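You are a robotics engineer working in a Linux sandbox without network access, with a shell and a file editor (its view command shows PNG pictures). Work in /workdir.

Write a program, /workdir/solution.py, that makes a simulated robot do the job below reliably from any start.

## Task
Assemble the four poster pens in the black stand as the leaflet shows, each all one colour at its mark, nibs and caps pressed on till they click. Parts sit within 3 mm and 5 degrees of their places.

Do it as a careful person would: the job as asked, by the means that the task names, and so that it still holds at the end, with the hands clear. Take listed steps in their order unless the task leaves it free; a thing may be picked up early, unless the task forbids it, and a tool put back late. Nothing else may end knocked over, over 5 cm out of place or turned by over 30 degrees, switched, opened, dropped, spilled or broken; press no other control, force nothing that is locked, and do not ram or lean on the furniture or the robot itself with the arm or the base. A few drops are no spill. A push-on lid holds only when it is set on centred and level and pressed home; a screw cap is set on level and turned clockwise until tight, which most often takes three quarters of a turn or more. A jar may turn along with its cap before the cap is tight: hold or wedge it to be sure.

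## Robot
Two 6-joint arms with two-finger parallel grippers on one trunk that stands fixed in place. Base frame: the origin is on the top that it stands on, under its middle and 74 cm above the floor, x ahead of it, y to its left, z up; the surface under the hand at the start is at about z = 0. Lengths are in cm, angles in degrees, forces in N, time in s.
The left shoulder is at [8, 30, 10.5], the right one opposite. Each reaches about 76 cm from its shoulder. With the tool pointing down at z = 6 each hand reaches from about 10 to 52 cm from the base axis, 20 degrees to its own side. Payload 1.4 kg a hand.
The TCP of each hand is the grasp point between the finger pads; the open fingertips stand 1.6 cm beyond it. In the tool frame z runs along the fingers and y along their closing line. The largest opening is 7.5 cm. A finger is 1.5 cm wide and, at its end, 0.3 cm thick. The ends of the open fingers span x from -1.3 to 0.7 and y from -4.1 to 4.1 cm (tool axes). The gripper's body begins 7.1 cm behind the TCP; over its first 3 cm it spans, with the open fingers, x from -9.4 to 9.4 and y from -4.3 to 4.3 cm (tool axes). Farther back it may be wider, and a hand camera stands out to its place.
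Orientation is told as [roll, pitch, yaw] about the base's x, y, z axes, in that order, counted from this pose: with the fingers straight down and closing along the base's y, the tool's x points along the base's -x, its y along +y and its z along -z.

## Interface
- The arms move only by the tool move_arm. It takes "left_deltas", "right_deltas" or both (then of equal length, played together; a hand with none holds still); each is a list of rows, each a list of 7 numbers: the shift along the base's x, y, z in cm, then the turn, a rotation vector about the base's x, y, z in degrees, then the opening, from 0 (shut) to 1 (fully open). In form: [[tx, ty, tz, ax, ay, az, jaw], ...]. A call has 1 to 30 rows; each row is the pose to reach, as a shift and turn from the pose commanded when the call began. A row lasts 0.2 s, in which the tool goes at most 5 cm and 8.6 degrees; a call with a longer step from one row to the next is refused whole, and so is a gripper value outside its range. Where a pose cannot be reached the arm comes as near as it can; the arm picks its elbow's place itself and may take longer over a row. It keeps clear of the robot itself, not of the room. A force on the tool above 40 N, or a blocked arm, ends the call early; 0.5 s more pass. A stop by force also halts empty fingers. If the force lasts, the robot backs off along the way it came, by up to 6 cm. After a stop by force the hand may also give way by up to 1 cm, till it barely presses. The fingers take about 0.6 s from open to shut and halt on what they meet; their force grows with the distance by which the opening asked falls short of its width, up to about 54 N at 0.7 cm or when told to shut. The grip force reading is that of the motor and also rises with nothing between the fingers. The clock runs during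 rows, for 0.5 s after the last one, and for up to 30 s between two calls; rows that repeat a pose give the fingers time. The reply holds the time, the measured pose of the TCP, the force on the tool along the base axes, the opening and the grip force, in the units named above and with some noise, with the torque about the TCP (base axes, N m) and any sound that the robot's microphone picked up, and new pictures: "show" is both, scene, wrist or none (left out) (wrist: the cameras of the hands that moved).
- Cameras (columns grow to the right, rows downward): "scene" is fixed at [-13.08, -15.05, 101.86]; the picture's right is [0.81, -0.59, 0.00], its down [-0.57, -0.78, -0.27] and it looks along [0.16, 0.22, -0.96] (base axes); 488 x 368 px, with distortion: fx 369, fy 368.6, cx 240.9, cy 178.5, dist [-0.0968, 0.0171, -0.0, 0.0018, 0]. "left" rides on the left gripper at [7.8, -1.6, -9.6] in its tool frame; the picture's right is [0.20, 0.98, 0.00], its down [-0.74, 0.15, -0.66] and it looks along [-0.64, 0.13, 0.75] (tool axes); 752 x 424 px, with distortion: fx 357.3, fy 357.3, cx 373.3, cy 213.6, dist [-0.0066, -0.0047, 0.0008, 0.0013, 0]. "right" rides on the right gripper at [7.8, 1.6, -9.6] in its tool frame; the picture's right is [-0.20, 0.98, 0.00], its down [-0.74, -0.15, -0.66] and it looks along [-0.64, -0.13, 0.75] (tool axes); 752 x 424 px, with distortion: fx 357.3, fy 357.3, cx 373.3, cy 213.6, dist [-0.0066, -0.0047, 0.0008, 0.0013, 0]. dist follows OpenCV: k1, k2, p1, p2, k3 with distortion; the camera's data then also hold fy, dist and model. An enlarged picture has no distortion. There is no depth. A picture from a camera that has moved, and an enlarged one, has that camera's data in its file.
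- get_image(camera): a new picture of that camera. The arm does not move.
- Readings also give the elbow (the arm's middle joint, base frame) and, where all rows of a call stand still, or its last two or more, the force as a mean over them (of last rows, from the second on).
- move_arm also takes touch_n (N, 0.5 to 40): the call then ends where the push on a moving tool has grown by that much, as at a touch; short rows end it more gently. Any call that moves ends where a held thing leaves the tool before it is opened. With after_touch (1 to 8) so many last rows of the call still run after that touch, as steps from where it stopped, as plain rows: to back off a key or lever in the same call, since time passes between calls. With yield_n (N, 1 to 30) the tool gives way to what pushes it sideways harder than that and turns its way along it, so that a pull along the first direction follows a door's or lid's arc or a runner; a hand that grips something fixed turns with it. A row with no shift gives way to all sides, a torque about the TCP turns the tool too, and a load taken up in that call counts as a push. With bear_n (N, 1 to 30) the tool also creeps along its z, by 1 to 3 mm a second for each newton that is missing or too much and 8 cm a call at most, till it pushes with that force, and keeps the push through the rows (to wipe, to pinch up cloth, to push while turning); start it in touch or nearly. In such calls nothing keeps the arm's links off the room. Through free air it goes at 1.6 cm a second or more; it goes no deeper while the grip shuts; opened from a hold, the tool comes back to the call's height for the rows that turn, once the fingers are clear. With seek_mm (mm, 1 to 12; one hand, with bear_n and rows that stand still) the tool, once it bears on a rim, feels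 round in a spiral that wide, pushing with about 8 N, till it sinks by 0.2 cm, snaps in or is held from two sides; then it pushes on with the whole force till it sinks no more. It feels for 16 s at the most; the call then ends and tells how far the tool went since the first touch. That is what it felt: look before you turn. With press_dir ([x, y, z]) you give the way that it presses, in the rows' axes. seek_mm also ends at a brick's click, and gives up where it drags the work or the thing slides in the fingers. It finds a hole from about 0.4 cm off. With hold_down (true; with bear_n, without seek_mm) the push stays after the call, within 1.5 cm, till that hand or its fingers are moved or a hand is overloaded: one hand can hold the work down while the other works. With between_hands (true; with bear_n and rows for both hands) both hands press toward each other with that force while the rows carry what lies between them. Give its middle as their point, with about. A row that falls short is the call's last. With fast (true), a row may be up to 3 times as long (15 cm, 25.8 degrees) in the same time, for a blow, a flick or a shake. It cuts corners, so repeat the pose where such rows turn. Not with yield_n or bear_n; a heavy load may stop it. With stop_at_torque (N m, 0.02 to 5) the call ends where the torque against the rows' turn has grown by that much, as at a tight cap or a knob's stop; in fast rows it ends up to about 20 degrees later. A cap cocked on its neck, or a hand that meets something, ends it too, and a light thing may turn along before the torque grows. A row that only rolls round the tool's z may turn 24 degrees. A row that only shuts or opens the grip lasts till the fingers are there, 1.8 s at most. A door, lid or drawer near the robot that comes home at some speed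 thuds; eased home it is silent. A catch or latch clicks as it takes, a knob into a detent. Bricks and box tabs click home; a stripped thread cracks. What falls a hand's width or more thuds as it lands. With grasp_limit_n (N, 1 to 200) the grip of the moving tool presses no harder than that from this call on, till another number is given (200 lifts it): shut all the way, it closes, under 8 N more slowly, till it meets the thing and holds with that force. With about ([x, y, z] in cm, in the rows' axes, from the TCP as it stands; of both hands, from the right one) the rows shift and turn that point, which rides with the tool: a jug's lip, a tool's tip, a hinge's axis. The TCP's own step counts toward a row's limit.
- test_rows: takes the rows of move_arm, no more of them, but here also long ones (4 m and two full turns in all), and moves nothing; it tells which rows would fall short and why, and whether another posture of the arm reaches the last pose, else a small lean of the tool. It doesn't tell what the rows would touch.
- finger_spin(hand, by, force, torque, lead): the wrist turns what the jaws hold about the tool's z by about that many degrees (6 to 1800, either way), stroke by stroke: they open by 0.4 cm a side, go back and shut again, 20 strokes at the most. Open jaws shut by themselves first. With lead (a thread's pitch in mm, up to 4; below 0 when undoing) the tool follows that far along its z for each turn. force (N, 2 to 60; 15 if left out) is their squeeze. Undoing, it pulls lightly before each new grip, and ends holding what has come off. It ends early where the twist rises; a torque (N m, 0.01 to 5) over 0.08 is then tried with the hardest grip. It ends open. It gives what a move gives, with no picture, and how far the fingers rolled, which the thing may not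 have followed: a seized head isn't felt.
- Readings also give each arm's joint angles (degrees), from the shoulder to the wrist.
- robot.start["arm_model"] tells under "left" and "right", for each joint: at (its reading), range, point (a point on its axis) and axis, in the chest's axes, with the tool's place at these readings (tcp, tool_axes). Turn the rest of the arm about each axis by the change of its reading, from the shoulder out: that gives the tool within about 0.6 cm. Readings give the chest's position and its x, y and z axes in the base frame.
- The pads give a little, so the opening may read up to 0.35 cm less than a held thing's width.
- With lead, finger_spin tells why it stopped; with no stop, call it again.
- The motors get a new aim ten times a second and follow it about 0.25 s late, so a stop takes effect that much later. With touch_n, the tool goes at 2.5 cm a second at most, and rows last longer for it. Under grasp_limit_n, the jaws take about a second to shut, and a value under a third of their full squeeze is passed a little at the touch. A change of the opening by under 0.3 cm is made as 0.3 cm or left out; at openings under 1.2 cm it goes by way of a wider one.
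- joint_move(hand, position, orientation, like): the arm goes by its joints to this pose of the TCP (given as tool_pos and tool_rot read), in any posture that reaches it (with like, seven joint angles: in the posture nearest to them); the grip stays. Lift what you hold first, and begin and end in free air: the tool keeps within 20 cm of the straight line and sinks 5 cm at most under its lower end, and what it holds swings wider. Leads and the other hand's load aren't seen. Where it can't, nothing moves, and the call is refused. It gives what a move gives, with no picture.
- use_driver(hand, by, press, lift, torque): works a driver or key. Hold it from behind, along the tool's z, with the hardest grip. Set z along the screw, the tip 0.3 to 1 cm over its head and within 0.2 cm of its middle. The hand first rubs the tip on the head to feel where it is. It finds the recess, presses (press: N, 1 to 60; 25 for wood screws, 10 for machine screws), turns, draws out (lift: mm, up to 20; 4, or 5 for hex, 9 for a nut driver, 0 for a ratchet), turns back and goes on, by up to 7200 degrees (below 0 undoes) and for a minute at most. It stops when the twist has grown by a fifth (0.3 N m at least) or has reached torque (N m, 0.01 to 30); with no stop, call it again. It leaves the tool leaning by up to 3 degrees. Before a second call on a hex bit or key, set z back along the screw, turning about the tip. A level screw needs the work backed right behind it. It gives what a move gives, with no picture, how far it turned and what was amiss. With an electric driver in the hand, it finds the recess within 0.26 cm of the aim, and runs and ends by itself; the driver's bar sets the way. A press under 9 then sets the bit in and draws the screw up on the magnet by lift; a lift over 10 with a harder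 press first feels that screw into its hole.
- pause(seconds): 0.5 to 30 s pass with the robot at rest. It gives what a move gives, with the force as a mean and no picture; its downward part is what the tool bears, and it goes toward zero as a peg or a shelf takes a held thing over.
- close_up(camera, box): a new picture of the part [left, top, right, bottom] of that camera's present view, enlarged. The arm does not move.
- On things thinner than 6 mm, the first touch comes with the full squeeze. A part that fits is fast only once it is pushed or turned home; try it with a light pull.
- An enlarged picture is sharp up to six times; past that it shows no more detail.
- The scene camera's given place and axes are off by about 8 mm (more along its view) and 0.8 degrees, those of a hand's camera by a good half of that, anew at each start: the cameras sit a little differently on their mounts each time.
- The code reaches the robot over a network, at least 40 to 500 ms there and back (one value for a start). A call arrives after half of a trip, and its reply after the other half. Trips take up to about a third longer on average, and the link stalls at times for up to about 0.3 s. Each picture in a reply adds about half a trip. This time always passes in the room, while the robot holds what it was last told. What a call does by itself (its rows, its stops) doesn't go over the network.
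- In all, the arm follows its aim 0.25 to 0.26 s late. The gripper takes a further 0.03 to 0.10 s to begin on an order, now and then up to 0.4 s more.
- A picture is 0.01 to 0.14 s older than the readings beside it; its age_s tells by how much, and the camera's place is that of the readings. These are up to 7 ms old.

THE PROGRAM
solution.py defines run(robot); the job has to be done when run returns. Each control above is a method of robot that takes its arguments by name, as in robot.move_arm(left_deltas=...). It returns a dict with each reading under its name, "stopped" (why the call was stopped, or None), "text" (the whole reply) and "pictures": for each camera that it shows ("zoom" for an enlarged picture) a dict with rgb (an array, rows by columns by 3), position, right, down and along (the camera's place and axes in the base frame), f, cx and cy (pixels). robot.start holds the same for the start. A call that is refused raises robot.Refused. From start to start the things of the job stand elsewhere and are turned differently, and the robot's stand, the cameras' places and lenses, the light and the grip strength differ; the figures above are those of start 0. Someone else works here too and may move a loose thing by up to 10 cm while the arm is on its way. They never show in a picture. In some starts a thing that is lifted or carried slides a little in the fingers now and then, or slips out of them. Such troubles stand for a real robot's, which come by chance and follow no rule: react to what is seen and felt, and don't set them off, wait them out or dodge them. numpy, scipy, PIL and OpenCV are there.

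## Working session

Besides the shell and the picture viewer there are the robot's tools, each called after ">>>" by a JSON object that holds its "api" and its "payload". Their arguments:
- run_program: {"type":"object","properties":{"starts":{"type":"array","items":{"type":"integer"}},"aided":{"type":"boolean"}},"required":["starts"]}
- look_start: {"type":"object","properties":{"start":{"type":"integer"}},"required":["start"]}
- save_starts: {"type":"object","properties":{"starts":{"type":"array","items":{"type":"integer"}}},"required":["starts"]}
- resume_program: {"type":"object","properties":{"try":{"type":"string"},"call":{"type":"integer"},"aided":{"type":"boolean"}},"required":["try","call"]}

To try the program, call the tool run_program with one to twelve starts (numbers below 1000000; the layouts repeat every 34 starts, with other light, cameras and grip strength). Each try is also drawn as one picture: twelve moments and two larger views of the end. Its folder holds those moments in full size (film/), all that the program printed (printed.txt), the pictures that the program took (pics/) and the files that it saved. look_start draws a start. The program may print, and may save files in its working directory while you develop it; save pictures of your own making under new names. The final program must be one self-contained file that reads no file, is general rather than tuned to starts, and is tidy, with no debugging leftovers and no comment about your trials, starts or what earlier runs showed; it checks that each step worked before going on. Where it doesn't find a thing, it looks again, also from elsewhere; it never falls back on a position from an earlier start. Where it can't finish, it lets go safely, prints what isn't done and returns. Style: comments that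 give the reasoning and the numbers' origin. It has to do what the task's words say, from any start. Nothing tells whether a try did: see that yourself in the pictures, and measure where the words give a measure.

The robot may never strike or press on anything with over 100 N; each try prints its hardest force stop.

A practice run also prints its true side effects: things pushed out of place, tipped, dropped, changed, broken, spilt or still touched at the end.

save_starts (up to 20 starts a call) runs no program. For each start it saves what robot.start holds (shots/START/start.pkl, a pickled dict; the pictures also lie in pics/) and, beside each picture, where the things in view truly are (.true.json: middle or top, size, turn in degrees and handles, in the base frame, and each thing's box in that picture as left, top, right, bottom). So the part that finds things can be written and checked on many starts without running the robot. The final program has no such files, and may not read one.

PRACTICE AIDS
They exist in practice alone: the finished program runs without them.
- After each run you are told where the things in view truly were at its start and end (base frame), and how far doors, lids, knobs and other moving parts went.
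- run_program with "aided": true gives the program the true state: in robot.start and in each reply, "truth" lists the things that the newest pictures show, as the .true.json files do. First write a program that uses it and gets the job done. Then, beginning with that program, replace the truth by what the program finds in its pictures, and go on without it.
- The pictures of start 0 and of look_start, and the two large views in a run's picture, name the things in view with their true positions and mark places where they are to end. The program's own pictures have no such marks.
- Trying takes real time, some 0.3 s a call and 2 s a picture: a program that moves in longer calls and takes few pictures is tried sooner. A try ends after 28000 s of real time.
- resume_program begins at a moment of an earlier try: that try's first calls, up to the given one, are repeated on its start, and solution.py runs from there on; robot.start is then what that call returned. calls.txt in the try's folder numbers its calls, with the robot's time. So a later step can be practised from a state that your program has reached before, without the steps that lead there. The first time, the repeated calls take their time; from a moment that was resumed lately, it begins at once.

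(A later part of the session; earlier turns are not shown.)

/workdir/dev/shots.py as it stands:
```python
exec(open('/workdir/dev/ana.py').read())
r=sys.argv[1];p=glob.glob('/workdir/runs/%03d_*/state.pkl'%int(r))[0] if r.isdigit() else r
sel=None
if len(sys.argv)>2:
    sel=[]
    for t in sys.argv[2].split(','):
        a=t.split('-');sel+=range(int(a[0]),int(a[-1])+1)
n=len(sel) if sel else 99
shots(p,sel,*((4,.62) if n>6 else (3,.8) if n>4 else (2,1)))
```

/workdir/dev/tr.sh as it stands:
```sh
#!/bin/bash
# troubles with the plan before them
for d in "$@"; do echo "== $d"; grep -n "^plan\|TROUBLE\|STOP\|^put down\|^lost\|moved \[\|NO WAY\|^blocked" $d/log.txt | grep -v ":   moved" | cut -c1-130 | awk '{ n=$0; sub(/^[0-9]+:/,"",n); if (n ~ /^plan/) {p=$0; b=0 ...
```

View /workdir/tmp/a.png

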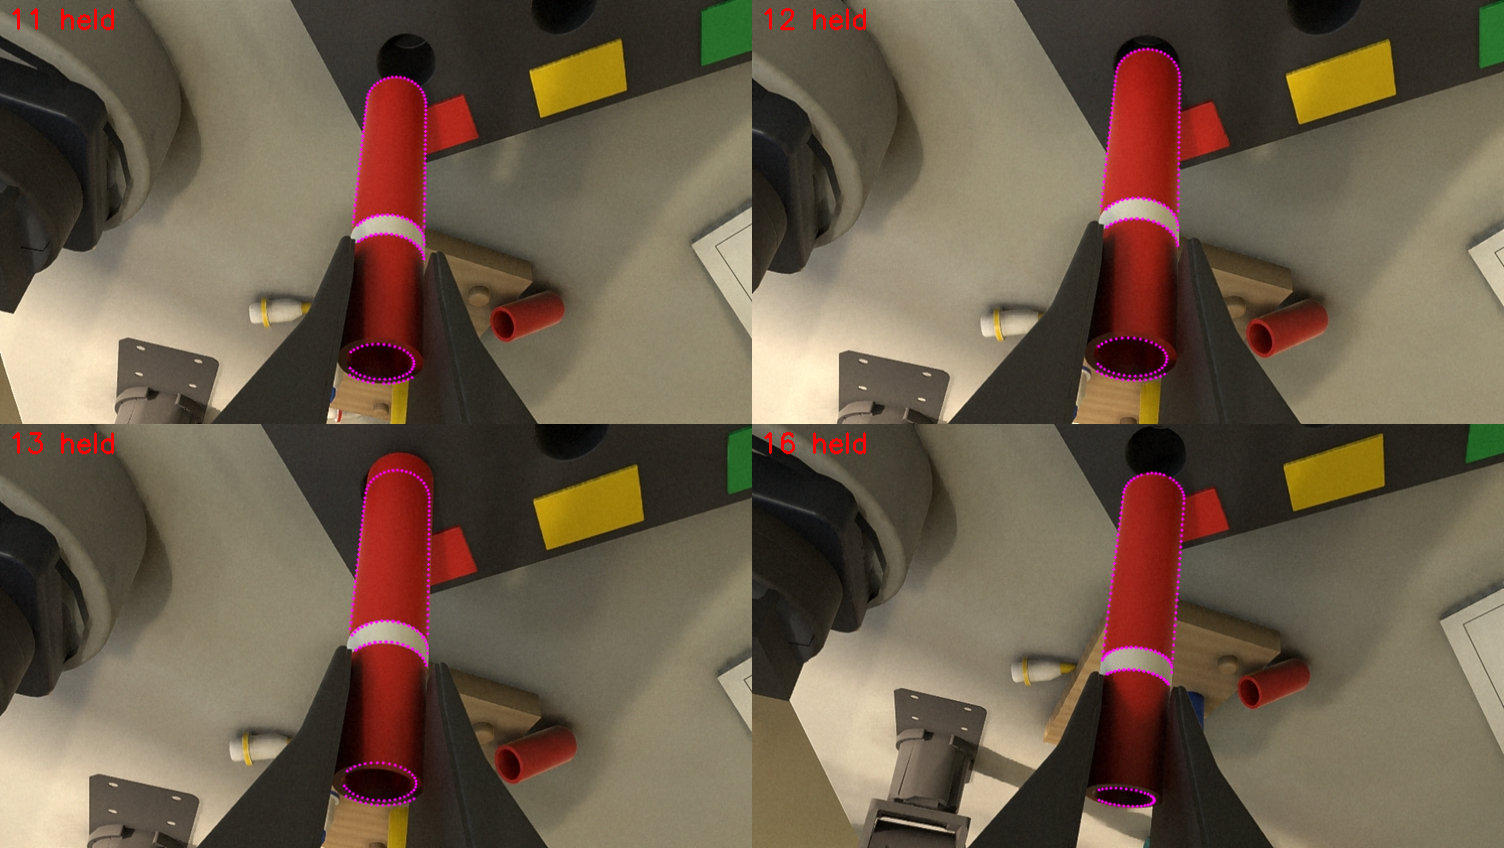

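```bash
cd /workdir && dev/tr.sh runs/030_start{55,37,66,79,43} | grep -B1 "TROUBLE\|STOP\|==\|BLOCKED" | grep -v "^--"; sed -n '328,372p;414,447p' runs/030_start61/log.txt | cut -c1-170; grep -h "sticks" runs/030*/log.txt | awk '{printf "%s ",$2}'
```

```text
== runs/030_start55
522:plan red core rough right lean 90 open 2.46 cost 0.70 1.00
532:TROUBLE the red core needs another grip 
1707:put down green cap [19.77 -9.59  0.98] [0.87 0.5  0.  ] 7.01 0.6
== runs/030_start37
607:plan red cap rough left lean 90 open 5.30 cost 2.56 2.56
611:TROUBLE the red cap is not where it was 
705:put down red cap [ 22.5  -18.63   0.98] [-0.5  -0.87  0.  ] 5.46 0.6
== runs/030_start66
597:plan red cap rough left lean 90 open 5.30 cost 0.34 0.34
608:TROUBLE the hand has no room to put the red cap in 
609:TROUBLE the hand has no room to put the red cap in 
614:put down red cap [ 21.5  -28.25   0.98] [-0. -1.  0.] 6.88 0.6
== runs/030_start79
387:plan red nib rough right lean 90 open 4.50 cost 5.94 6.24
395:STOP [] stopped in row 3 (right hand): the held thing left the tool; the commanded pose is now the measured one [  6.56 -17.45
396:TROUBLE the right arm was stopped 
399:plan green nib  right lean 61 open 2.66 cost 6.02 7.48
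405:TROUBLE the green nib needs another grip 
419:plan red nib rough right lean 90 open 4.20 cost 9.93 9.93
423:TROUBLE the red nib needs another grip 
487:plan red nib rough right lean 90 open 4.20 cost 11.38 11.68
491:TROUBLE the red nib needs another grip 
493:plan red nib rough None None
494:TROUBLE there is no grip for the red nib 
535:put down red nib [21.25  6.59  1.06] [ 0.86 -0.49 -0.16] 8.74 0.6
== runs/030_start43
2:STOP ['right hand out of reach, approached as far as the arm can: row 13 (row 13: the arm would meet the other arm; short by 1.9
3:TROUBLE the right arm found no free way 
367:plan yellow nib  left lean 49 open 2.06 cost 6.86 7.55
372:TROUBLE the yellow nib needs another grip 
494:plan yellow nib rough left lean 70 open 4.13 cost 3.34 3.34
501:STOP ["left hand out of reach, approached as far as the arm can: row 1 (row 1: the arm would meet the robot's body; short by 0
502:TROUBLE the left arm was stopped 
661:plan green cap  left lean -53 open 3.25 cost 2.89 3.58
665:TROUBLE the green cap is not where it was 
plan red nib  right lean 73 open 2.66 cost 3.91 7.48 [2.01 0.   1.78]
anchor rack f0.98 n52 [ 0.09  0.07 -0.02 -0.01  0.03  0.02]
inspect #45 red nib m0.92 f1.00 n170 [13.47 -1.66  1.13] tilt 100.5
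   rested [ 0.   -0.   -0.02]
pick lean 73 open 2.66 cost 4.46
   miss (18 -3 5) (4 6 5) (1 6 -4) (-1 -2 -6)
grip 1.23 26.5 [0.05 0.05 0.04]
   miss (9 12 40) (-10 -15 2) (-4 7 -1)
anchor stand f0.00 n0 [ 0.  0.  0.  0.  0. -0.]
target #46 red barrel m0.00 f1.00 n74 [18.83 40.06  1.19] tilt 0.1
   moved [-0.33  0.16  0.09 -0.17 -0.19  0.  ]
held #46 red nib m0.72 f0.88 n131 [19.41 39.56 12.26] tilt 0.9
   moved in hand [ 0.04 -0.05  0.15  0.05  0.06  0.  ] off [ 0.58 -0.49  2.67]
   miss (2 -20 -72) (0 7 39) (1 3 14) (-16 -3 45) (8 -6 11)
target #47 red barrel m0.88 f0.91 n129 [18.82 40.02  1.32] tilt 0.1
   moved [-0.01 -0.04  0.13 -0.09  0.06  0.  ]
held #47 red nib m0.69 f0.84 n116 [18.72 39.89 10.62] tilt 0.2
   moved in hand [-0.02  0.   -0.01  0.01  0.17  0.  ] off [-0.11 -0.13  0.9 ]
   miss (8 -3 10) (6 4 -2) (9 -6 -25) (-1 -2 -24) (-3 -3 -42) (5 -11 -40)
blocked
   miss (5 -7 -10) (12 -1 68) (-14 -1 21) (4 3 -5) (3 5 -8) (-6 -5 -38) (-1 -1 -29)
blocked
   miss (2 1 15) (3 17 105) (5 6 27) (-2 -13 -38) (-1 -2 -18) (3 1 -32) (14 -7 -30)
blocked
   miss (2 -4 11) (-6 4 17) (-5 -7 -1)
target #48 red barrel m0.92 f0.96 n141 [18.93 39.98  1.27] tilt 0.2
   moved [ 0.11 -0.04 -0.05  0.06  0.09  0.  ]
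held #48 red nib m0.70 f0.82 n131 [18.84 40.05 10.88] tilt 0.1
   moved in hand [ 0.01 -0.01  0.   -0.11 -0.07 -0.  ] off [-0.11  0.08  1.22]
   miss (8 -17 8) (-1 -6 -8) (-4 -6 -29) (3 -5 -27)
blocked
   miss (12 8 101) (8 -3 -8) (1 8 23) (-2 0 -9) (-2 -2 -17) (-4 -9 -30) (-1 -9 -29)
blocked
   miss (4 3 -11) (4 4 14) (8 -25 -27) (-10 -19 15) (-7 -9 -8) (-5 -4 -29) (-4 1 -22) (9 -3 -43) (-2 -16 -44)
blocked
   miss (-9 0 35) (-2 -5 0) (5 1 1)
target #49 red barrel m0.92 f0.96 n143 [18.91 40.    1.3 ] tilt 0.2
   moved [-0.02  0.02  0.03 -0.04  0.03  0.  ]
held #49 red nib m0.71 f0.84 n131 [18.79 39.7  10.81] tilt 0.1
   moved in hand [-0.    0.    0.   -0.   -0.04  0.  ] off [-0.15 -0.29  1.11]
   miss (-1 4 -16) (-1 -3 -31) (0 1 1) (0 4 -3) (2 4 -20)
in 6 [-0.11 -0.26  0.  ] [-0.13 -0.3   0.45] -0.8
   miss (-6 -8 31) (0 3 48)
anchor stand f0.00 n0 [ 0.  0.  0.  0.  0. -0.]
check #50 red nib m0.64 f0.85 n262 [18.91 39.8   9.78] tilt 1.0
plan green nib  left lean 67 open 2.66 cost 5.68 7.29 [1.91 0.   2.09]
anchor rack f0.78 n51 [ 0.18  0.25  0.05 -0.03 -0.08 -0.12]
inspect #54 green nib m0.94 f0.98 n171 [28.93 13.01  1.23] tilt 100.4
   rested [ 0.01 -0.   -0.13]
pick lean 73 open 2.66 cost 5.35
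   miss (-12 10 6) (6 -10 0) (-5 3 -35) (1 0 -3)
grip 1.23 25.1 [ 0.03  0.01 -0.01]
   miss (9 -7 48) (5 4 25) (7 -14 -2)
anchor stand f0.00 n0 [ 0.  0.  0.  0.  0. -0.]
target #55 green barrel m0.02 f0.66 n76 [23.31 31.32  0.92] tilt 0.5
   moved [-0.39  0.38 -0.18  0.53  0.06 -0.  ]
held #55 green nib m0.79 f0.87 n135 [23.69 31.02 11.97] tilt 1.1
   moved in hand [-0.07  0.02 -0.11  0.23  0.19  0.  ] off [ 0.35 -0.22  2.64]
   miss (-16 36 9) (9 -16 9) (-13 6 -4) (-4 0 -3)
target #56 green barrel m0.32 f0.35 n124 [23.53 31.08  0.9 ] tilt 0.8
   moved [ 0.21 -0.24 -0.02  0.32  0.23 -0.  ]
held #56 green nib m0.62 f0.81 n134 [23.18 31.08 10.48] tilt 0.3
   moved in hand [-0.06 -0.02 -0.02 -0.12  0.33 -0.  ] off [-0.16 -0.17  1.16]
   miss (0 3 -8) (0 -8 -4) (-6 7 -21) (-15 19 -41) (-20 4 -36)
blocked
   miss (2 -1 4) (-6 12 -6) (1 -6 1) (2 4 6) (0 1 -2) (-3 15 -17) (-18 8 -41) (-32 -4 -43)
blocked
   miss (12 6 11) (2 17 1) (-2 0 9) (5 4 -2) (-3 0 -6) (-4 11 -17) (-22 1 -43) (-25 11 -35)
blocked
   miss (0 4 -7) (6 18 -1) (9 -10 15)
target #57 green barrel m0.39 f0.43 n143 [23.51 31.06  0.92] tilt 0.9
   moved [ 0.19 -0.25  0.    0.35  0.29 -0.  ]
held #57 green nib m0.70 f0.85 n124 [23.19 31.35 10.33] tilt 0.7
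   moved in hand [ 0.01 -0.    0.01 -0.13  0.03 -0.  ] off [-0.15  0.1   1.01]
   miss (6 -2 9) (-16 6 -3) (-11 3 -19) (-19 6 -38) (-23 20 -34)
blocked
   miss (9 21 19)
TROUBLE the left arm cannot reach 
TROUBLE the hand has no room to put the green nib in 
0.68 0.71 0.67 0.68 0.66 0.69 0.68 0.67 0.64 0.66 0.68 0.82 0.69 0.66 0.66 0.67 0.68 0.73 0.68 0.72 0.64 0.69 0.65 0.67 0.66 0.68 0.65 0.67 
```

```bash
cd /workdir && python3 dev/shots.py runs/030_start61/state.pkl 46-47,55-56; cat src/30_view.py | sed -n '/^def fit_outline/,$p'; grep -n "green barrel" runs/030_start61/log.txt | cut -c1-120
```

```text
def fit_outline(views, outline, start, spread, reach, prior=None):
    """Moves a pose till the outline lies on the pictures' edges.

    outline(view, pose) gives the visible edge points, their tangents and outward directions (all
    in the shape's frame), and a colour test. spread is how far (cm and degrees, own axes) the pose
    may be from prior; reach is how far the edges may be at first, in cm."""
    at, prior = start, start if prior is None else prior
    stiffness = np.diag(1 / np.asarray(spread, float) ** 2)
    information, found, count = stiffness, 0.0, 0
    for shrink in (1, 1, 0.6, 0.35, 0.2, 0.1, 0):
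        rows, misses, weights, windows = [], [], [], []
        for view in views:
            points, tangents, outward, suits = outline(view, at)
            if not len(points):
                continue
            into = inverse(view.camera) @ at
            px = view.pixels(carry(into, points))
            normal = unit(view.pixels(carry(into, points + 0.01 * tangents)) - px)[:, ::-1] * [1, -1]
            normal *= np.sign(((view.pixels(carry(into, points + 0.01 * outward)) - px) * normal).sum(1))[:, None]
            window = np.clip(shrink * reach * view.f[0] / np.median(carry(into, points)[:, 2]), 2.0, 45)
            miss, weight = find_edges(view, px, normal, window, suits)
            nudged = view.pixels(carry(into @ twist(0.001 * np.eye(6)), points))
            rows.append((((nudged - px) * normal).sum(-1) / 0.001).T)
            misses.append(miss), weights.append(weight), windows.append(np.full(len(px), window))
        if not rows:
            break
        rows, misses, weights, windows = map(np.concatenate, (rows, misses, weights, windows))
        drift, move = untwist(inverse(prior) @ at), np.zeros(6)
        for scale in (1, 0.5, 0.3, 0.25, 0.25):
            left = misses - rows @ move
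            # Neighbouring edge points share their errors, so each counts as if good to 1.5 pixels.
            trust = weights / (1 + (left / (scale * windows + 0.2)) ** 2) ** 2 / 1.5**2
            information = (rows.T * trust) @ rows + stiffness
            move = np.linalg.solve(information, (rows.T * trust) @ misses - stiffness @ drift)
        at = at @ twist(move)
        found, count = np.mean((abs(misses - rows @ move) < 1.2) & (weights > 0.15)), len(misses)
    return Fit(at, np.linalg.inv(information), found, count)

33:seen #3 green barrel m0.41 f0.59 n111 [21.71 48.85  0.27] tilt 1.0
35:seen #3 green barrel m0.40 f0.58 n110 [21.72 48.83  0.27] tilt 1.0
71:seen #7 green barrel m0.83 f0.87 n99 [20.23 48.13  0.54] tilt 9.9
73:seen #7 green barrel m0.42 f0.62 n104 [21.7  48.79  0.31] tilt 0.6
182:plan green barrel  left lean 13 open 3.10 cost 0.24 0.62 [1.02 0.   8.4 ]
184:inspect #21 green barrel m0.81 f0.88 n202 [21.75 49.18  0.52] tilt 0.8
192:held #22 green barrel m0.92 f0.97 n201 [23.95 30.46  4.97] tilt 0.7
196:held #23 green barrel m0.94 f0.96 n202 [23.8  30.99  4.07] tilt 0.3
202:check #24 green barrel m0.96 f0.97 n359 [23.67 30.91  1.11] tilt 0.2
286:target #38 green barrel m0.90 f0.93 n248 [23.69 30.92  1.09] tilt 0.2
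291:target #39 green barrel m0.97 f1.00 n144 [23.74 31.01  1.09] tilt 0.2
299:check #40 green barrel m0.90 f0.93 n321 [23.7  30.93  1.1 ] tilt 0.1
423:target #55 green barrel m0.02 f0.66 n76 [23.31 31.32  0.92] tilt 0.5
428:target #56 green barrel m0.32 f0.35 n124 [23.53 31.08  0.9 ] tilt 0.8
439:target #57 green barrel m0.39 f0.43 n143 [23.51 31.06  0.92] tilt 0.9
532:target #66 green barrel m0.00 f0.88 n86 [23.79 31.03  0.85] tilt 0.7
537:target #67 green barrel m0.92 f0.96 n139 [23.85 31.08  0.86] tilt 0.8
```

View /workdir/tmp/a.png

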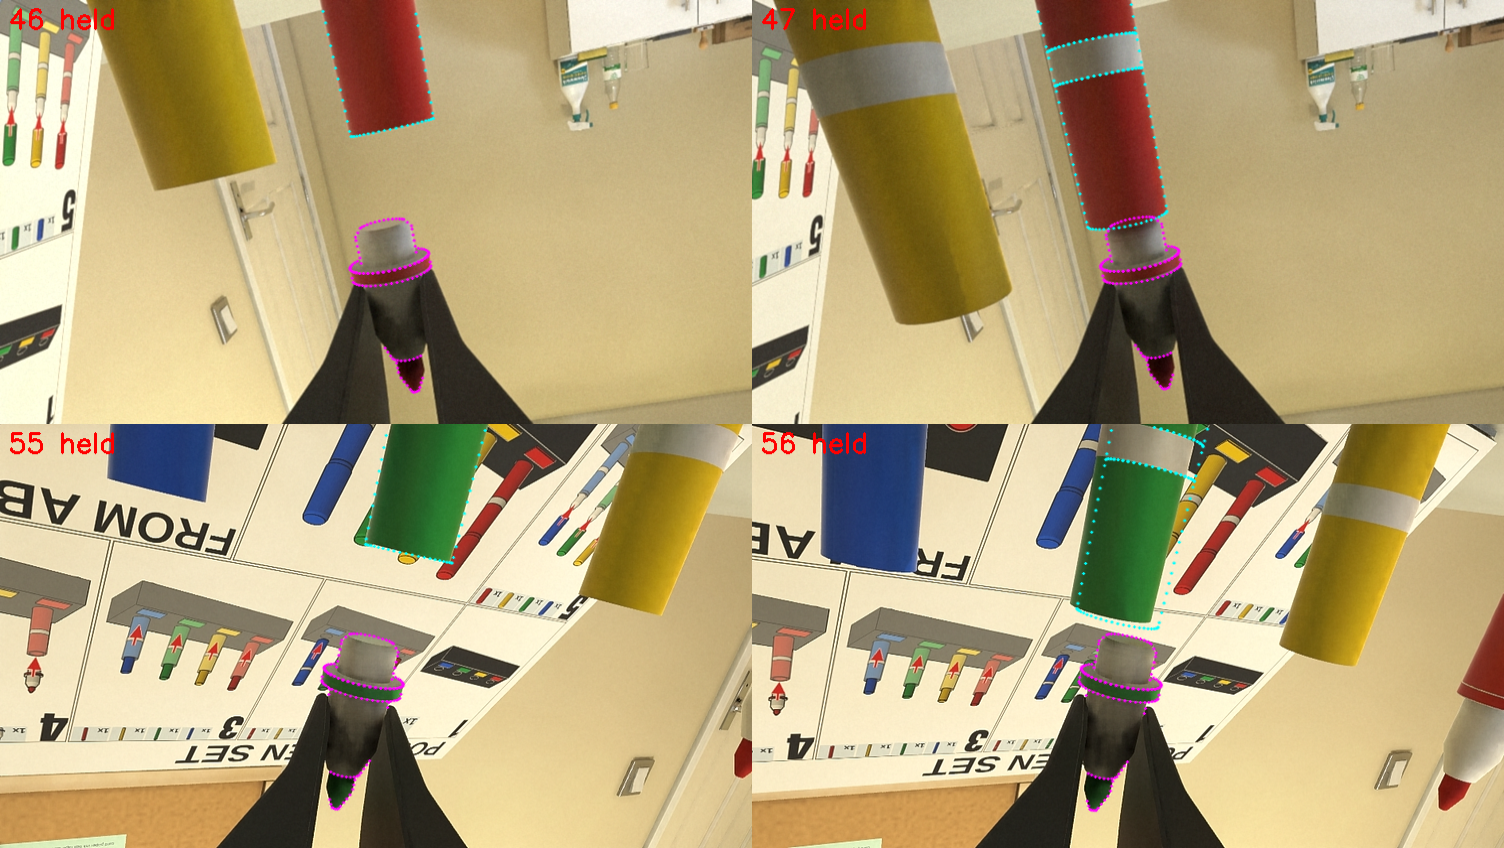

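```bash
cd /workdir && wc -l src/*.py && cat src/10_geom.py src/20_space.py
```

```text
   159 src/10_geom.py
   192 src/20_space.py
   192 src/30_view.py
   182 src/35_colour.py
   144 src/40_arm.py
   105 src/45_calib.py
   150 src/50_parts.py
   240 src/55_find.py
   351 src/60_cell.py
   197 src/70_grips.py
   492 src/80_job.py
  2404 total
import contextlib
import dataclasses
import functools
import itertools

import cv2
import numpy as np
from scipy.optimize import least_squares
from scipy.spatial.transform import Rotation

# ------------------------------------------------------------------------------------------------
# Poses (4 x 4 matrices; cm and degrees throughout)
# ------------------------------------------------------------------------------------------------

X, Y, Z = np.eye(3)


def pose(rotation=np.eye(3), place=(0, 0, 0)):
    rotation, place = np.asarray(rotation, float), np.asarray(place, float)
    out = np.zeros(np.broadcast_shapes(rotation.shape[:-2], place.shape[:-1]) + (4, 4))
    out[..., :3, :3], out[..., :3, 3], out[..., 3, 3] = rotation, place, 1
    return out


def shift(place):
    return pose(place=place)


def turn(axis, degrees):
    """Pose(s) turned about the coordinate axis 0, 1 or 2."""
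    angle = np.radians(degrees)
    out = np.zeros(np.shape(angle) + (4, 4)) + np.eye(4)
    i, j = (axis + 1) % 3, (axis + 2) % 3
    out[..., i, i] = out[..., j, j] = np.cos(angle)
    out[..., j, i], out[..., i, j] = np.sin(angle), -np.sin(angle)
    return out


def inverse(a):
    return np.linalg.inv(a)


def carry(a, points):
    """Points (n x 3) taken through the pose(s) a."""
    return np.asarray(points, float) @ np.swapaxes(a[..., :3, :3], -1, -2) + a[..., None, :3, 3]


def twist(six):
    """The pose of a shift and a rotation vector."""
    six = np.asarray(six, float)
    return pose(Rotation.from_rotvec(six[..., 3:], degrees=True).as_matrix(), six[..., :3])


def untwist(a):
    return np.concatenate([a[..., :3, 3], Rotation.from_matrix(a[..., :3, :3]).as_rotvec(degrees=True)], -1)


def step_between(a, b):
    """Shift and turn, both in base axes, that lead from pose a to pose b."""
    return untwist(pose(b[..., :3, :3] @ np.swapaxes(a[..., :3, :3], -1, -2), b[..., :3, 3] - a[..., :3, 3]))


def stepped(a, six):
    """The pose a after such a shift and turn."""
    move = twist(six)
    return pose(move[..., :3, :3] @ a[..., :3, :3], a[..., :3, 3] + move[..., :3, 3])


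def length(v):
    return np.linalg.norm(v, axis=-1)


def unit(v):
    return v / np.maximum(length(v), 1e-12)[..., None]


def angle_between(u, v):
    return np.degrees(np.arccos(np.clip((unit(u) * unit(v)).sum(-1), -1, 1)))


def along(axis, place):
    """A pose at place whose z is the given axis and whose y is level."""
    axis = unit(np.asarray(axis, float))
    heading = np.degrees(np.arctan2(axis[..., 1], axis[..., 0]))
    return shift(place) @ turn(2, heading) @ turn(1, angle_between(axis, Z))


def grid(*axes):
    return np.stack(np.meshgrid(*axes, indexing="ij"), -1).reshape(-1, len(axes)).astype(float)


# ------------------------------------------------------------------------------------------------
# The arms' kinematics. Lengths and ranges are those of robot.start["arm_model"], with the joints
# counted alike for both arms: heading, shoulder, elbow, wrist pitch, wrist side tilt, roll.
# ------------------------------------------------------------------------------------------------

SIDES = {"left": 1, "right": -1}
FINGERS_DOWN = pose(np.diag([-1.0, 1.0, -1.0]))
UPPER_ARM, FOREARM, WRIST = 26.4, np.hypot(24.5, 6.0), 7.4
FOREARM_BEND = np.degrees(np.arctan2(6.0, 24.5))
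WRIST_TO_TCP = np.array([4.4, 0, 16.63])
# The wrist's side tilt stays 10 degrees short of its range, where it is singular; the heading keeps
# the arms off what is behind the robot.
JOINT_RANGE = np.array([[-125, 125], [-60, 100], [25, 175], [-88, 88], [-78, 78], [-118, 118]], float)
# Servo stiffness in N cm per degree: 80 and 10 N m/rad, measured by pressing on the table.
STIFFNESS = np.radians([8000, 8000, 8000, 1000, 1000, 1000])
# What the links bend beyond the reading, in degrees per N cm, measured with the hand cameras.
GIVE = np.array([3, 3, 3, 35, 40, 40]) * 1e-4


def links(side, q):
    """The frames after each of the six joints, and the tool's frame."""
    q = np.asarray(q, float)
    heading = shift([6, 30 * SIDES[side], 10.5]) @ turn(2, q[..., 0])
    shoulder = heading @ shift([2, 0, 0]) @ turn(1, q[..., 1])
    elbow = shoulder @ shift([0, 0, UPPER_ARM]) @ turn(1, q[..., 2] - FOREARM_BEND)
    pitch = elbow @ shift([0, 0, FOREARM]) @ turn(1, q[..., 3] + FOREARM_BEND - 180)
    tilt = pitch @ shift([0, 0, -WRIST]) @ turn(0, q[..., 4])
    roll = tilt @ turn(2, q[..., 5])
    return heading, shoulder, elbow, pitch, tilt, roll, roll @ FINGERS_DOWN @ shift(WRIST_TO_TCP)


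def forward(side, q):
    return links(side, q)[-1]


def backward(side, tool):
    """Joint angles for the tool pose(s); NaN where it is out of reach."""
    wrist = tool[..., :3, 3] - tool[..., :3, :3] @ WRIST_TO_TCP - [6, 30 * SIDES[side], 10.5]
    heading = np.degrees(np.arctan2(wrist[..., 1], wrist[..., 0]))
    m = turn(2, -heading) @ tool @ FINGERS_DOWN
    pitch = np.arctan2(m[..., 0, 2], m[..., 2, 2]) + np.pi
    out = np.hypot(wrist[..., 0], wrist[..., 1]) - 2 - WRIST * np.sin(pitch)
    up = wrist[..., 2] - WRIST * np.cos(pitch)
    cosine = (out**2 + up**2 - UPPER_ARM**2 - FOREARM**2) / (2 * UPPER_ARM * FOREARM)
    bend = np.arccos(np.where(abs(cosine) < 1, cosine, np.nan))
    shoulder = np.arctan2(out, up) - np.arctan2(FOREARM * np.sin(bend), UPPER_ARM + FOREARM * np.cos(bend))
    elbow = bend + np.radians(FOREARM_BEND)
    angles = [np.radians(heading), shoulder, elbow, pitch - shoulder - elbow,
              -np.arcsin(np.clip(m[..., 1, 2], -1, 1)), np.arctan2(m[..., 1, 0], m[..., 1, 1])]
    return np.degrees(np.stack(angles, -1))


def joint_room(q):
    """Degrees left to the nearest end of a joint's range."""
    return np.nan_to_num(np.minimum(q - JOINT_RANGE[:, 0], JOINT_RANGE[:, 1] - q), nan=-99).min(-1)


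def torques(frames, point, force):
    """The joint torques (N cm) with which the arm exerts this force at this point."""
    return np.stack([(f[..., :3, axis] * np.cross(point - f[..., :3, 3], force)).sum(-1)
                     for f, axis in zip(frames, (2, 1, 1, 1, 0, 2))], -1)


def sag(q):
    """How far the joints give under the hand's weight (about 12 N, 6 cm past the wrist), unread."""
    frames = links("left", q)
    return -GIVE * torques(frames, carry(frames[5], [[0, 0, -6]])[..., 0, :], 12 * Z)


# ------------------------------------------------------------------------------------------------
# Clearance and path planning. The arm is a cloud of balls (x, y, z, radius); the room is boxes and
# rods with a signed distance. The hand's shape was measured in pictures of it from the side.
# ------------------------------------------------------------------------------------------------

FINGER_FRONT = 0.6  # tool x of the fingers' straight edge, on the camera's side
FINGER_Z = np.array([1.6, 1.45, 1.0, 0.0, -1.0, -1.5, -2.0, -3.0, -4.0, -5.0, -5.3, -6.2])
FINGER_BACK = np.array([-0.65, -0.8, -1.2, -2.05, -3.0, -3.45, -3.9, -4.95, -6.3, -8.7, -9.5, -9.5])
FINGER_THICK = np.array([0.2, 0.29, 0.38, 0.55, 0.72, 0.88, 1.09, 1.5, 1.91, 2.32, 2.45, 2.45])
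FINGERTIP, FULL_OPENING = np.array([0, 0, 1.6]), 7.5
HAND_TRAVEL = np.array([0.7, 0.7, 0.6, 0.45, 0.35, 0.22])  # the most, in cm for a degree of each joint


def finger_at(z):
    """Back edge and thickness of a finger at the tool's z."""
    return np.interp(-z, -FINGER_Z, FINGER_BACK), np.interp(-z, -FINGER_Z, FINGER_THICK)


def ball_chain(start, end, radius, count):
    return np.c_[np.linspace(start, end, count), np.full(count, radius)]


def hand_balls(side, opening):
    balls = []
    for z in (1.6, 1.0, 0.3, -0.5, -1.4, -2.3, -3.2, -4.2, -5.2, -6.2):
        back, thick = finger_at(z)
        across = np.linspace(back, FINGER_FRONT, int((FINGER_FRONT - back) / (0.9 if z > -2 else 1.6)) + 2)
        depths = (0, thick) if z > -4.5 else (thick,)
        balls += [(x, s * (opening / 2 + d), z, 0) for x in across for s in (-1, 1) for d in depths]
    rail = np.c_[grid([-8.3, -6.3, -4.4, -2.5, -0.8], [-3.3, -1.1, 1.1, 3.3], [-7.3]), np.full(20, 1.2)]
    camera = np.array([8.7, -1.8 * SIDES[side], -10.8])
    return np.vstack([balls, rail, ball_chain([-4.4, 0, -10], [-4.4, 0, -19], 3.1, 5),
                      ball_chain([-8, 0, -9.5], [-8, 0, -10], 2.0, 1),
                      ball_chain([-1, 0, -12.4], camera, 0.9, 7), ball_chain(camera, camera, 2.0, 1)])


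LINK_BALLS = {1: ball_chain([0, 0, 13], [0, 0, UPPER_ARM], 3.6, 5),
              2: np.vstack([ball_chain([-4, 0, 0], [0, 0, FOREARM], 3.6, 8), [[-1, 0, 0, 5.5]]]),
              3: np.array([[6.5, 0, -WRIST, 3.6], [3, 0, -3, 3.6]])}


def arm_balls(frames, hand):
    """Centres and radii of the hand's balls, and of the other links' balls."""
    centres = np.concatenate([carry(frames[k], balls[:, :3]) for k, balls in LINK_BALLS.items()], -2)
    return (carry(frames[-1], hand[:, :3]), hand[:, 3]), (centres, np.vstack(list(LINK_BALLS.values()))[:, 3])


class Box:
    colour = None

    def __init__(self, middle, size, margin=0.0):
        self.pose, self.into, self.half, self.margin = middle, inverse(middle), np.asarray(size) / 2, margin
        self.middle, self.span = middle[:3, 3], length(self.half) + margin

    def distance(self, points):
        out = abs(points @ self.into[:3, :3].T + self.into[:3, 3]) - self.half
        return length(np.maximum(out, 0)) + np.minimum(out.max(-1), 0) - self.margin


class Rod:
    """A cylinder with flat ends."""

    def __init__(self, start, end, radius, colour=None):
        start, end = np.asarray(start, float), np.asarray(end, float)
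        self.middle, self.axis, self.half = (start + end) / 2, unit(end - start), length(end - start) / 2
        self.radius, self.span, self.colour = radius, np.hypot(self.half, radius), colour

    def distance(self, points):
        offset = points - self.middle
        lengthwise = offset @ self.axis
        across = np.sqrt(np.maximum((offset**2).sum(-1) - lengthwise**2, 0)) - self.radius
        beyond = abs(lengthwise) - self.half
        return np.hypot(np.maximum(across, 0), np.maximum(beyond, 0)) + np.minimum(np.maximum(across, beyond), 0)


def capsule(start, end, radius):
    start, end = np.asarray(start, float), np.asarray(end, float)
    return Box(along(end - start, (start + end) / 2), (0, 0, length(end - start)), radius)


def robot_body():
    """The mast, which leans back, and the arms' feet."""
    solids = [Rod([0, 0, 0], [0, 0, 9], 5.0), Rod([0, 0, 8], [-22, 0, 85], 2.4)]
    for y in (30, -30):
        solids += [Box(shift([5.6, y, 0.2]), (8, 20.5, 0.6)), Rod([6, y, 0], [6, y, 14], 4.2)]
    return solids


# Where the robot refuses to go, judging by its readings (mapped with test_rows): round the mast and
# the feet, and round the upper arm in that one's frame.
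BARRED = [Box(shift([-0.3, 0, 0]), (6, 6, 14), 2.6), capsule([0, 0, 8], [-22, 0, 85], 2.3)]
BARRED += [solid for y in (30, -30) for solid in (Box(shift([5.6, y, 0]), (6.2, 18.6, 10), 1.2), capsule([6, y, 0], [6, y, 11], 4.4))]
BARRED_ARM = [capsule([0, 0, -0.5], [0, 0, UPPER_ARM], 4.4), capsule([0, -3.7, 0], [0, 3.7, 0], 2.3)]


def least_gap(centres, radii, solids, room):
    """For each cloud of balls: its distance from the solids, where that is less than room."""
    centres, room = centres.astype(np.float32), room.copy()
    low, high = centres.min(1) - radii.max(), centres.max(1) + radii.max()
    for solid in solids:
        near = length(solid.middle - np.clip(solid.middle, low, high)) < solid.span + room
        if near.any():
            room[near] = np.minimum(room[near], (solid.distance(centres[near]) - radii).min(1))
    return room


class Space:
    """Clearance of one arm, with a given opening and what it holds, among fixed solids."""

    FAR = 3.0  # more clearance than this is of no interest

    def __init__(self, arm, opening, solids, loaded):
        self.arm, self.solids, self.bare = arm, solids, hand_balls(arm.side, opening)
        self.hand = np.vstack([self.bare, arm.part.shape.balls(arm.held)]) if loaded else self.bare

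    def gaps(self, q, fingertips=True):
        """For each posture: its distances from the things and from the barred room."""
        q = np.atleast_2d(q)
        room = np.full((len(q), 2), -9.0)
        valid = np.flatnonzero(joint_room(q) > 0)
        hand = self.hand if fingertips else self.hand[self.hand[:, 2] < -1.5]
        for first in range(0, len(valid), 200):
            chunk = valid[first:first + 200]
            room[chunk] = np.c_[self.from_things(q[chunk], hand), self.from_barred(q[chunk])]
        return room

    def clearance(self, q, fingertips=True):
        return self.gaps(q, fingertips).min(1)

    def from_things(self, q, hand):
        room = np.full(len(q), self.FAR)
        for centres, radii in arm_balls(self.arm.true_links(q), hand):
            room = least_gap(centres, radii, self.solids, np.minimum(room, (centres[..., 2] - radii).min(1)))
        return room

    def from_barred(self, q):
        """The barred room has its own margin, so the distance from it counts double."""
        frames = links(self.arm.side, q)
        hand, arm = arm_balls(frames, self.bare)
        room = least_gap(carry(inverse(frames[1]), hand[0]), hand[1], BARRED_ARM, np.full(len(q), self.FAR / 2))
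        room = least_gap(*hand, BARRED, least_gap(*arm, BARRED[:2], room))
        for refused in self.arm.refused:
            room = np.minimum(room, length((q - refused) * HAND_TRAVEL) - 1.5)
        return 2 * room

    def sweep(self, a, b):
        """Joint poses from a to b, about a centimetre of the hand's travel apart."""
        travel = length((b - a) * HAND_TRAVEL)
        return np.linspace(a, b, int(travel) + 2)

    def path(self, start, goal, random):
        """Way points from start to goal by two random trees, or None."""
        ends = np.array([start, goal])
        end_room = self.gaps(ends)

        def free(a, b):
            # 1.5 cm covers the arm's lag at speed; near a tight end, that end's clearance has to do.
            q = self.sweep(a, b)
            apart = abs(q[:, None] - ends).max(-1, keepdims=True)
            need = np.minimum(1.5, (end_room - 0.1 + 0.08 * np.maximum(apart - 2, 0)).min(1))
            return all((self.gaps(q[k::4]) >= need[k::4]).all() for k in range(min(4, len(q))))

        def branch(tree, k):
            return [] if k < 0 else branch(tree, tree[k][1]) + [tree[k][0]]

        way = [start, goal] if free(start, goal) else None
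        trees = [[(start, -1)], [(goal, -1)]]
        for count in range(0 if way else 500):
            mine, other = trees[count % 2], trees[1 - count % 2]
            # Most ways lead over the things, so the samples lean towards a raised, bent-back arm.
            aim = ends[count % 2] + random.uniform(0, 1) * (ends[1 - count % 2] - ends[count % 2])
            aim = aim + ([0, -6, -14, -14, 0, 0] + random.normal(size=6) * 12) * random.uniform(0.3, 1.5 + count / 100)
            aim = np.clip(aim, JOINT_RANGE[:, 0] + 2, JOINT_RANGE[:, 1] - 2)
            k = int(np.argmin([length(node - aim) for node, _ in mine]))
            aim = mine[k][0] + (aim - mine[k][0]) * min(1, random.uniform(10, 60) / length(aim - mine[k][0]))
            if not free(mine[k][0], aim):
                continue
            mine.append((aim, k))
            j = int(np.argmin([length(node - aim) for node, _ in other]))
            if free(aim, other[j][0]):
                way = branch(mine, len(mine) - 1) + branch(other, j)[::-1]
                way = way[::-1] if count % 2 else way
                break
        k = 0
        while way and k < len(way) - 2:
            if free(way[k], way[k + 2]):
                del way[k + 1]
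            else:
                k += 1
        return way
```

```bash
cd /workdir && cat src/40_arm.py
```

```text
# ------------------------------------------------------------------------------------------------
# One arm: its readings, its calibration and its moves
# ------------------------------------------------------------------------------------------------

class Trouble(Exception):
    """A step did not work out; the caller looks again and retries."""


class Arm:
    def __init__(self, robot, side):
        self.robot, self.side = robot, side
        self.lens = Lens(robot.start["pictures"][side])
        self.white = np.ones(3)
        self.mount = self.finger_mount = nominal_mount(side)
        # The calibration, and a correction of it that holds where the hand is now.
        self.errors, self.base, self.local = np.zeros(6), np.eye(4), np.eye(4)
        self.part, self.held = None, None  # what it holds, and that thing's pose in the tool frame
        self.rough = self.snapped = self.adrift = False
        self.refused = []  # postures at which the robot would not go on
        self.read(robot.start)
        self.home, self.command, self.jaw, self.tare = self.q.copy(), self.q.copy(), self.opening, self.force

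    def read(self, reply):
        turned = Rotation.from_euler("xyz", reply[self.side + "_tool_rot"], degrees=True).as_matrix()
        self.q = backward(self.side, pose(turned, reply[self.side + "_tool_pos"]) @ FINGERS_DOWN)
        self.opening, self.force = reply[self.side + "_gripper_width"], reply[self.side + "_ft_force"][2]
        self.reply = reply
        self.snapped |= any(line.startswith("heard") and ("snap" in line or "click" in line)
                            for line in reply.get("text", "").splitlines())

    def true_links(self, q):
        return [self.local @ self.base @ frame for frame in links(self.side, q + self.errors + sag(q))]

    def true_tool(self, q):
        return self.local @ self.base @ forward(self.side, q + self.errors + sag(q))

    def joints_for(self, tool):
        q = backward(self.side, inverse(self.local @ self.base) @ tool) - self.errors
        return q - sag(q - sag(q))

    @property
    def tool(self):
        return self.true_tool(self.q)

    @property
    def bearing(self):
        """Whether the hand bears down on something; in free air the reading wanders by up to 4 N."""
        return self.force - self.tare > 7

    def play(self, rows, jaw=None, **options):
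        """Commands these joint poses, one every 0.2 s."""
        self.jaw = self.jaw if jaw is None else jaw
        for first in range(0, len(rows), 30):
            chunk = np.array(rows[first:first + 30])
            steps = step_between(forward(self.side, self.command), forward(self.side, chunk))
            deltas = np.c_[steps, np.full(len(chunk), np.clip(self.jaw / FULL_OPENING, 0, 1))].tolist()
            try:
                reply = self.robot.move_arm(**{self.side + "_deltas": deltas}, **options)
            except self.robot.Refused as refusal:
                raise Trouble("the %s arm refused a move: %s" % (self.side, refusal)) from refusal
            self.read(reply)
            self.command = chunk[-1]
            note_text(reply, self)
            if reply["stopped"] or "out of reach" in reply["text"]:
                note("STOP", [l for l in reply["text"].split("\n") if "reach" in l], reply["stopped"], chunk[-1])
                self.refused += [self.q.copy()] * ("robot's body" in reply["text"])
                self.command, self.adrift = self.q.copy(), True  # where the command stopped is not told
                return False
        return True

    def follow(self, way, speed=2.5):
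        rows = []
        for a, b in zip([self.command, *way[1:]], way[1:]):
            q = np.linspace(a, b, 20)
            steps = step_between(forward(self.side, q[:-1]), forward(self.side, q[1:]))
            count = int(19 * max(length(steps[:, :3]).max() / speed, length(steps[:, 3:]).max() / (2.8 * speed))) + 1
            rows += list(np.linspace(a, b, count + 1)[1:])
        if not self.play(rows + rows[-1:]):
            return False
        self.tare = self.force
        if self.adrift:  # only this control takes a pose rather than a step
            at = forward(self.side, self.command) @ FINGERS_DOWN
            angles = Rotation.from_matrix(at[:3, :3]).as_euler("xyz", degrees=True)
            with contextlib.suppress(self.robot.Refused):
                self.read(self.robot.joint_move(hand=self.side, position=at[:3, 3].tolist(), orientation=angles.tolist(),
                                                like=list(self.reply[self.side + "_joint angles"])))
                note("resync", self.q - self.command)
                self.adrift = False
        return True

    def slide(self, goal, speed=0.8, **options):
        """Moves the tool along a straight line. The command keeps its lead over the reading, which is
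        what gravity and friction take; so repeating the move makes up for what is left."""
        step = step_between(self.tool, goal)
        count = int(max(length(step[:3]), length(step[3:]) / 4) / speed) + 1
        rows = self.joints_for(stepped(self.tool, step * np.linspace(0, 1, count + 1)[1:, None]))
        if joint_room(rows).min() < -1:
            raise Trouble("the %s arm cannot reach" % self.side)
        if not self.play(rows[[*range(count), -1]] + self.command - self.q, **options):
            raise Trouble("the %s arm was stopped" % self.side)
        note_miss(self.miss(goal))
        return self.miss(goal)

    def miss(self, goal):
        """How far the held part's foot, or else the fingertips, still have to go."""
        point = [self.held[:3, 3] if self.part else FINGERTIP]
        return (carry(goal, point) - carry(self.tool, point))[0]

    def settle(self, goal, within, tries):
        """Repeats a move till it ends near enough (sideways, in height): the joints stick and slip."""
        for _ in range(tries):
            miss = self.slide(goal)
            if length(miss[:2]) < within[0] and abs(miss[2]) < within[1]:
                return True
            if self.bearing and miss[2] < 0:
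                break
        return False

    def set_jaw(self, opening, **options):
        change = abs(opening - self.jaw)
        if 0.03 < change < 0.35:  # the gripper does not make small changes
            self.play([self.command], jaw=opening + 0.7)
        if change > 0.03 or options:
            self.play([self.command], jaw=opening, **options)

    def look(self):
        picture = self.robot.get_image(camera=self.side)["pictures"][self.side]
        white = white_of(picture["rgb"])
        self.white = self.white if white is None else white
        return View(picture, self)

    def zoom(self, px, times):
        half = self.lens.size / 2 / times
        middle = np.clip(px, half, self.lens.size - half)
        box = [int(v) for v in np.r_[middle - half, middle + half]]
        return View(self.robot.close_up(camera=self.side, box=box)["pictures"]["zoom"], self)

    def frame(self, points, margin):
        """An enlarged picture of these points, with a margin in cm round them."""
        points = carry(inverse(self.tool @ self.mount), points)
        px, spare = self.lens.pixels(points), margin * self.lens.f / points[:, 2:]
        low, high = np.maximum((px - spare).min(0), 0), np.minimum((px + spare).max(0), self.lens.size)
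        return self.zoom((low + high) / 2, np.clip((self.lens.size / np.maximum(high - low, 1)).min(), 1.2, 5))
```

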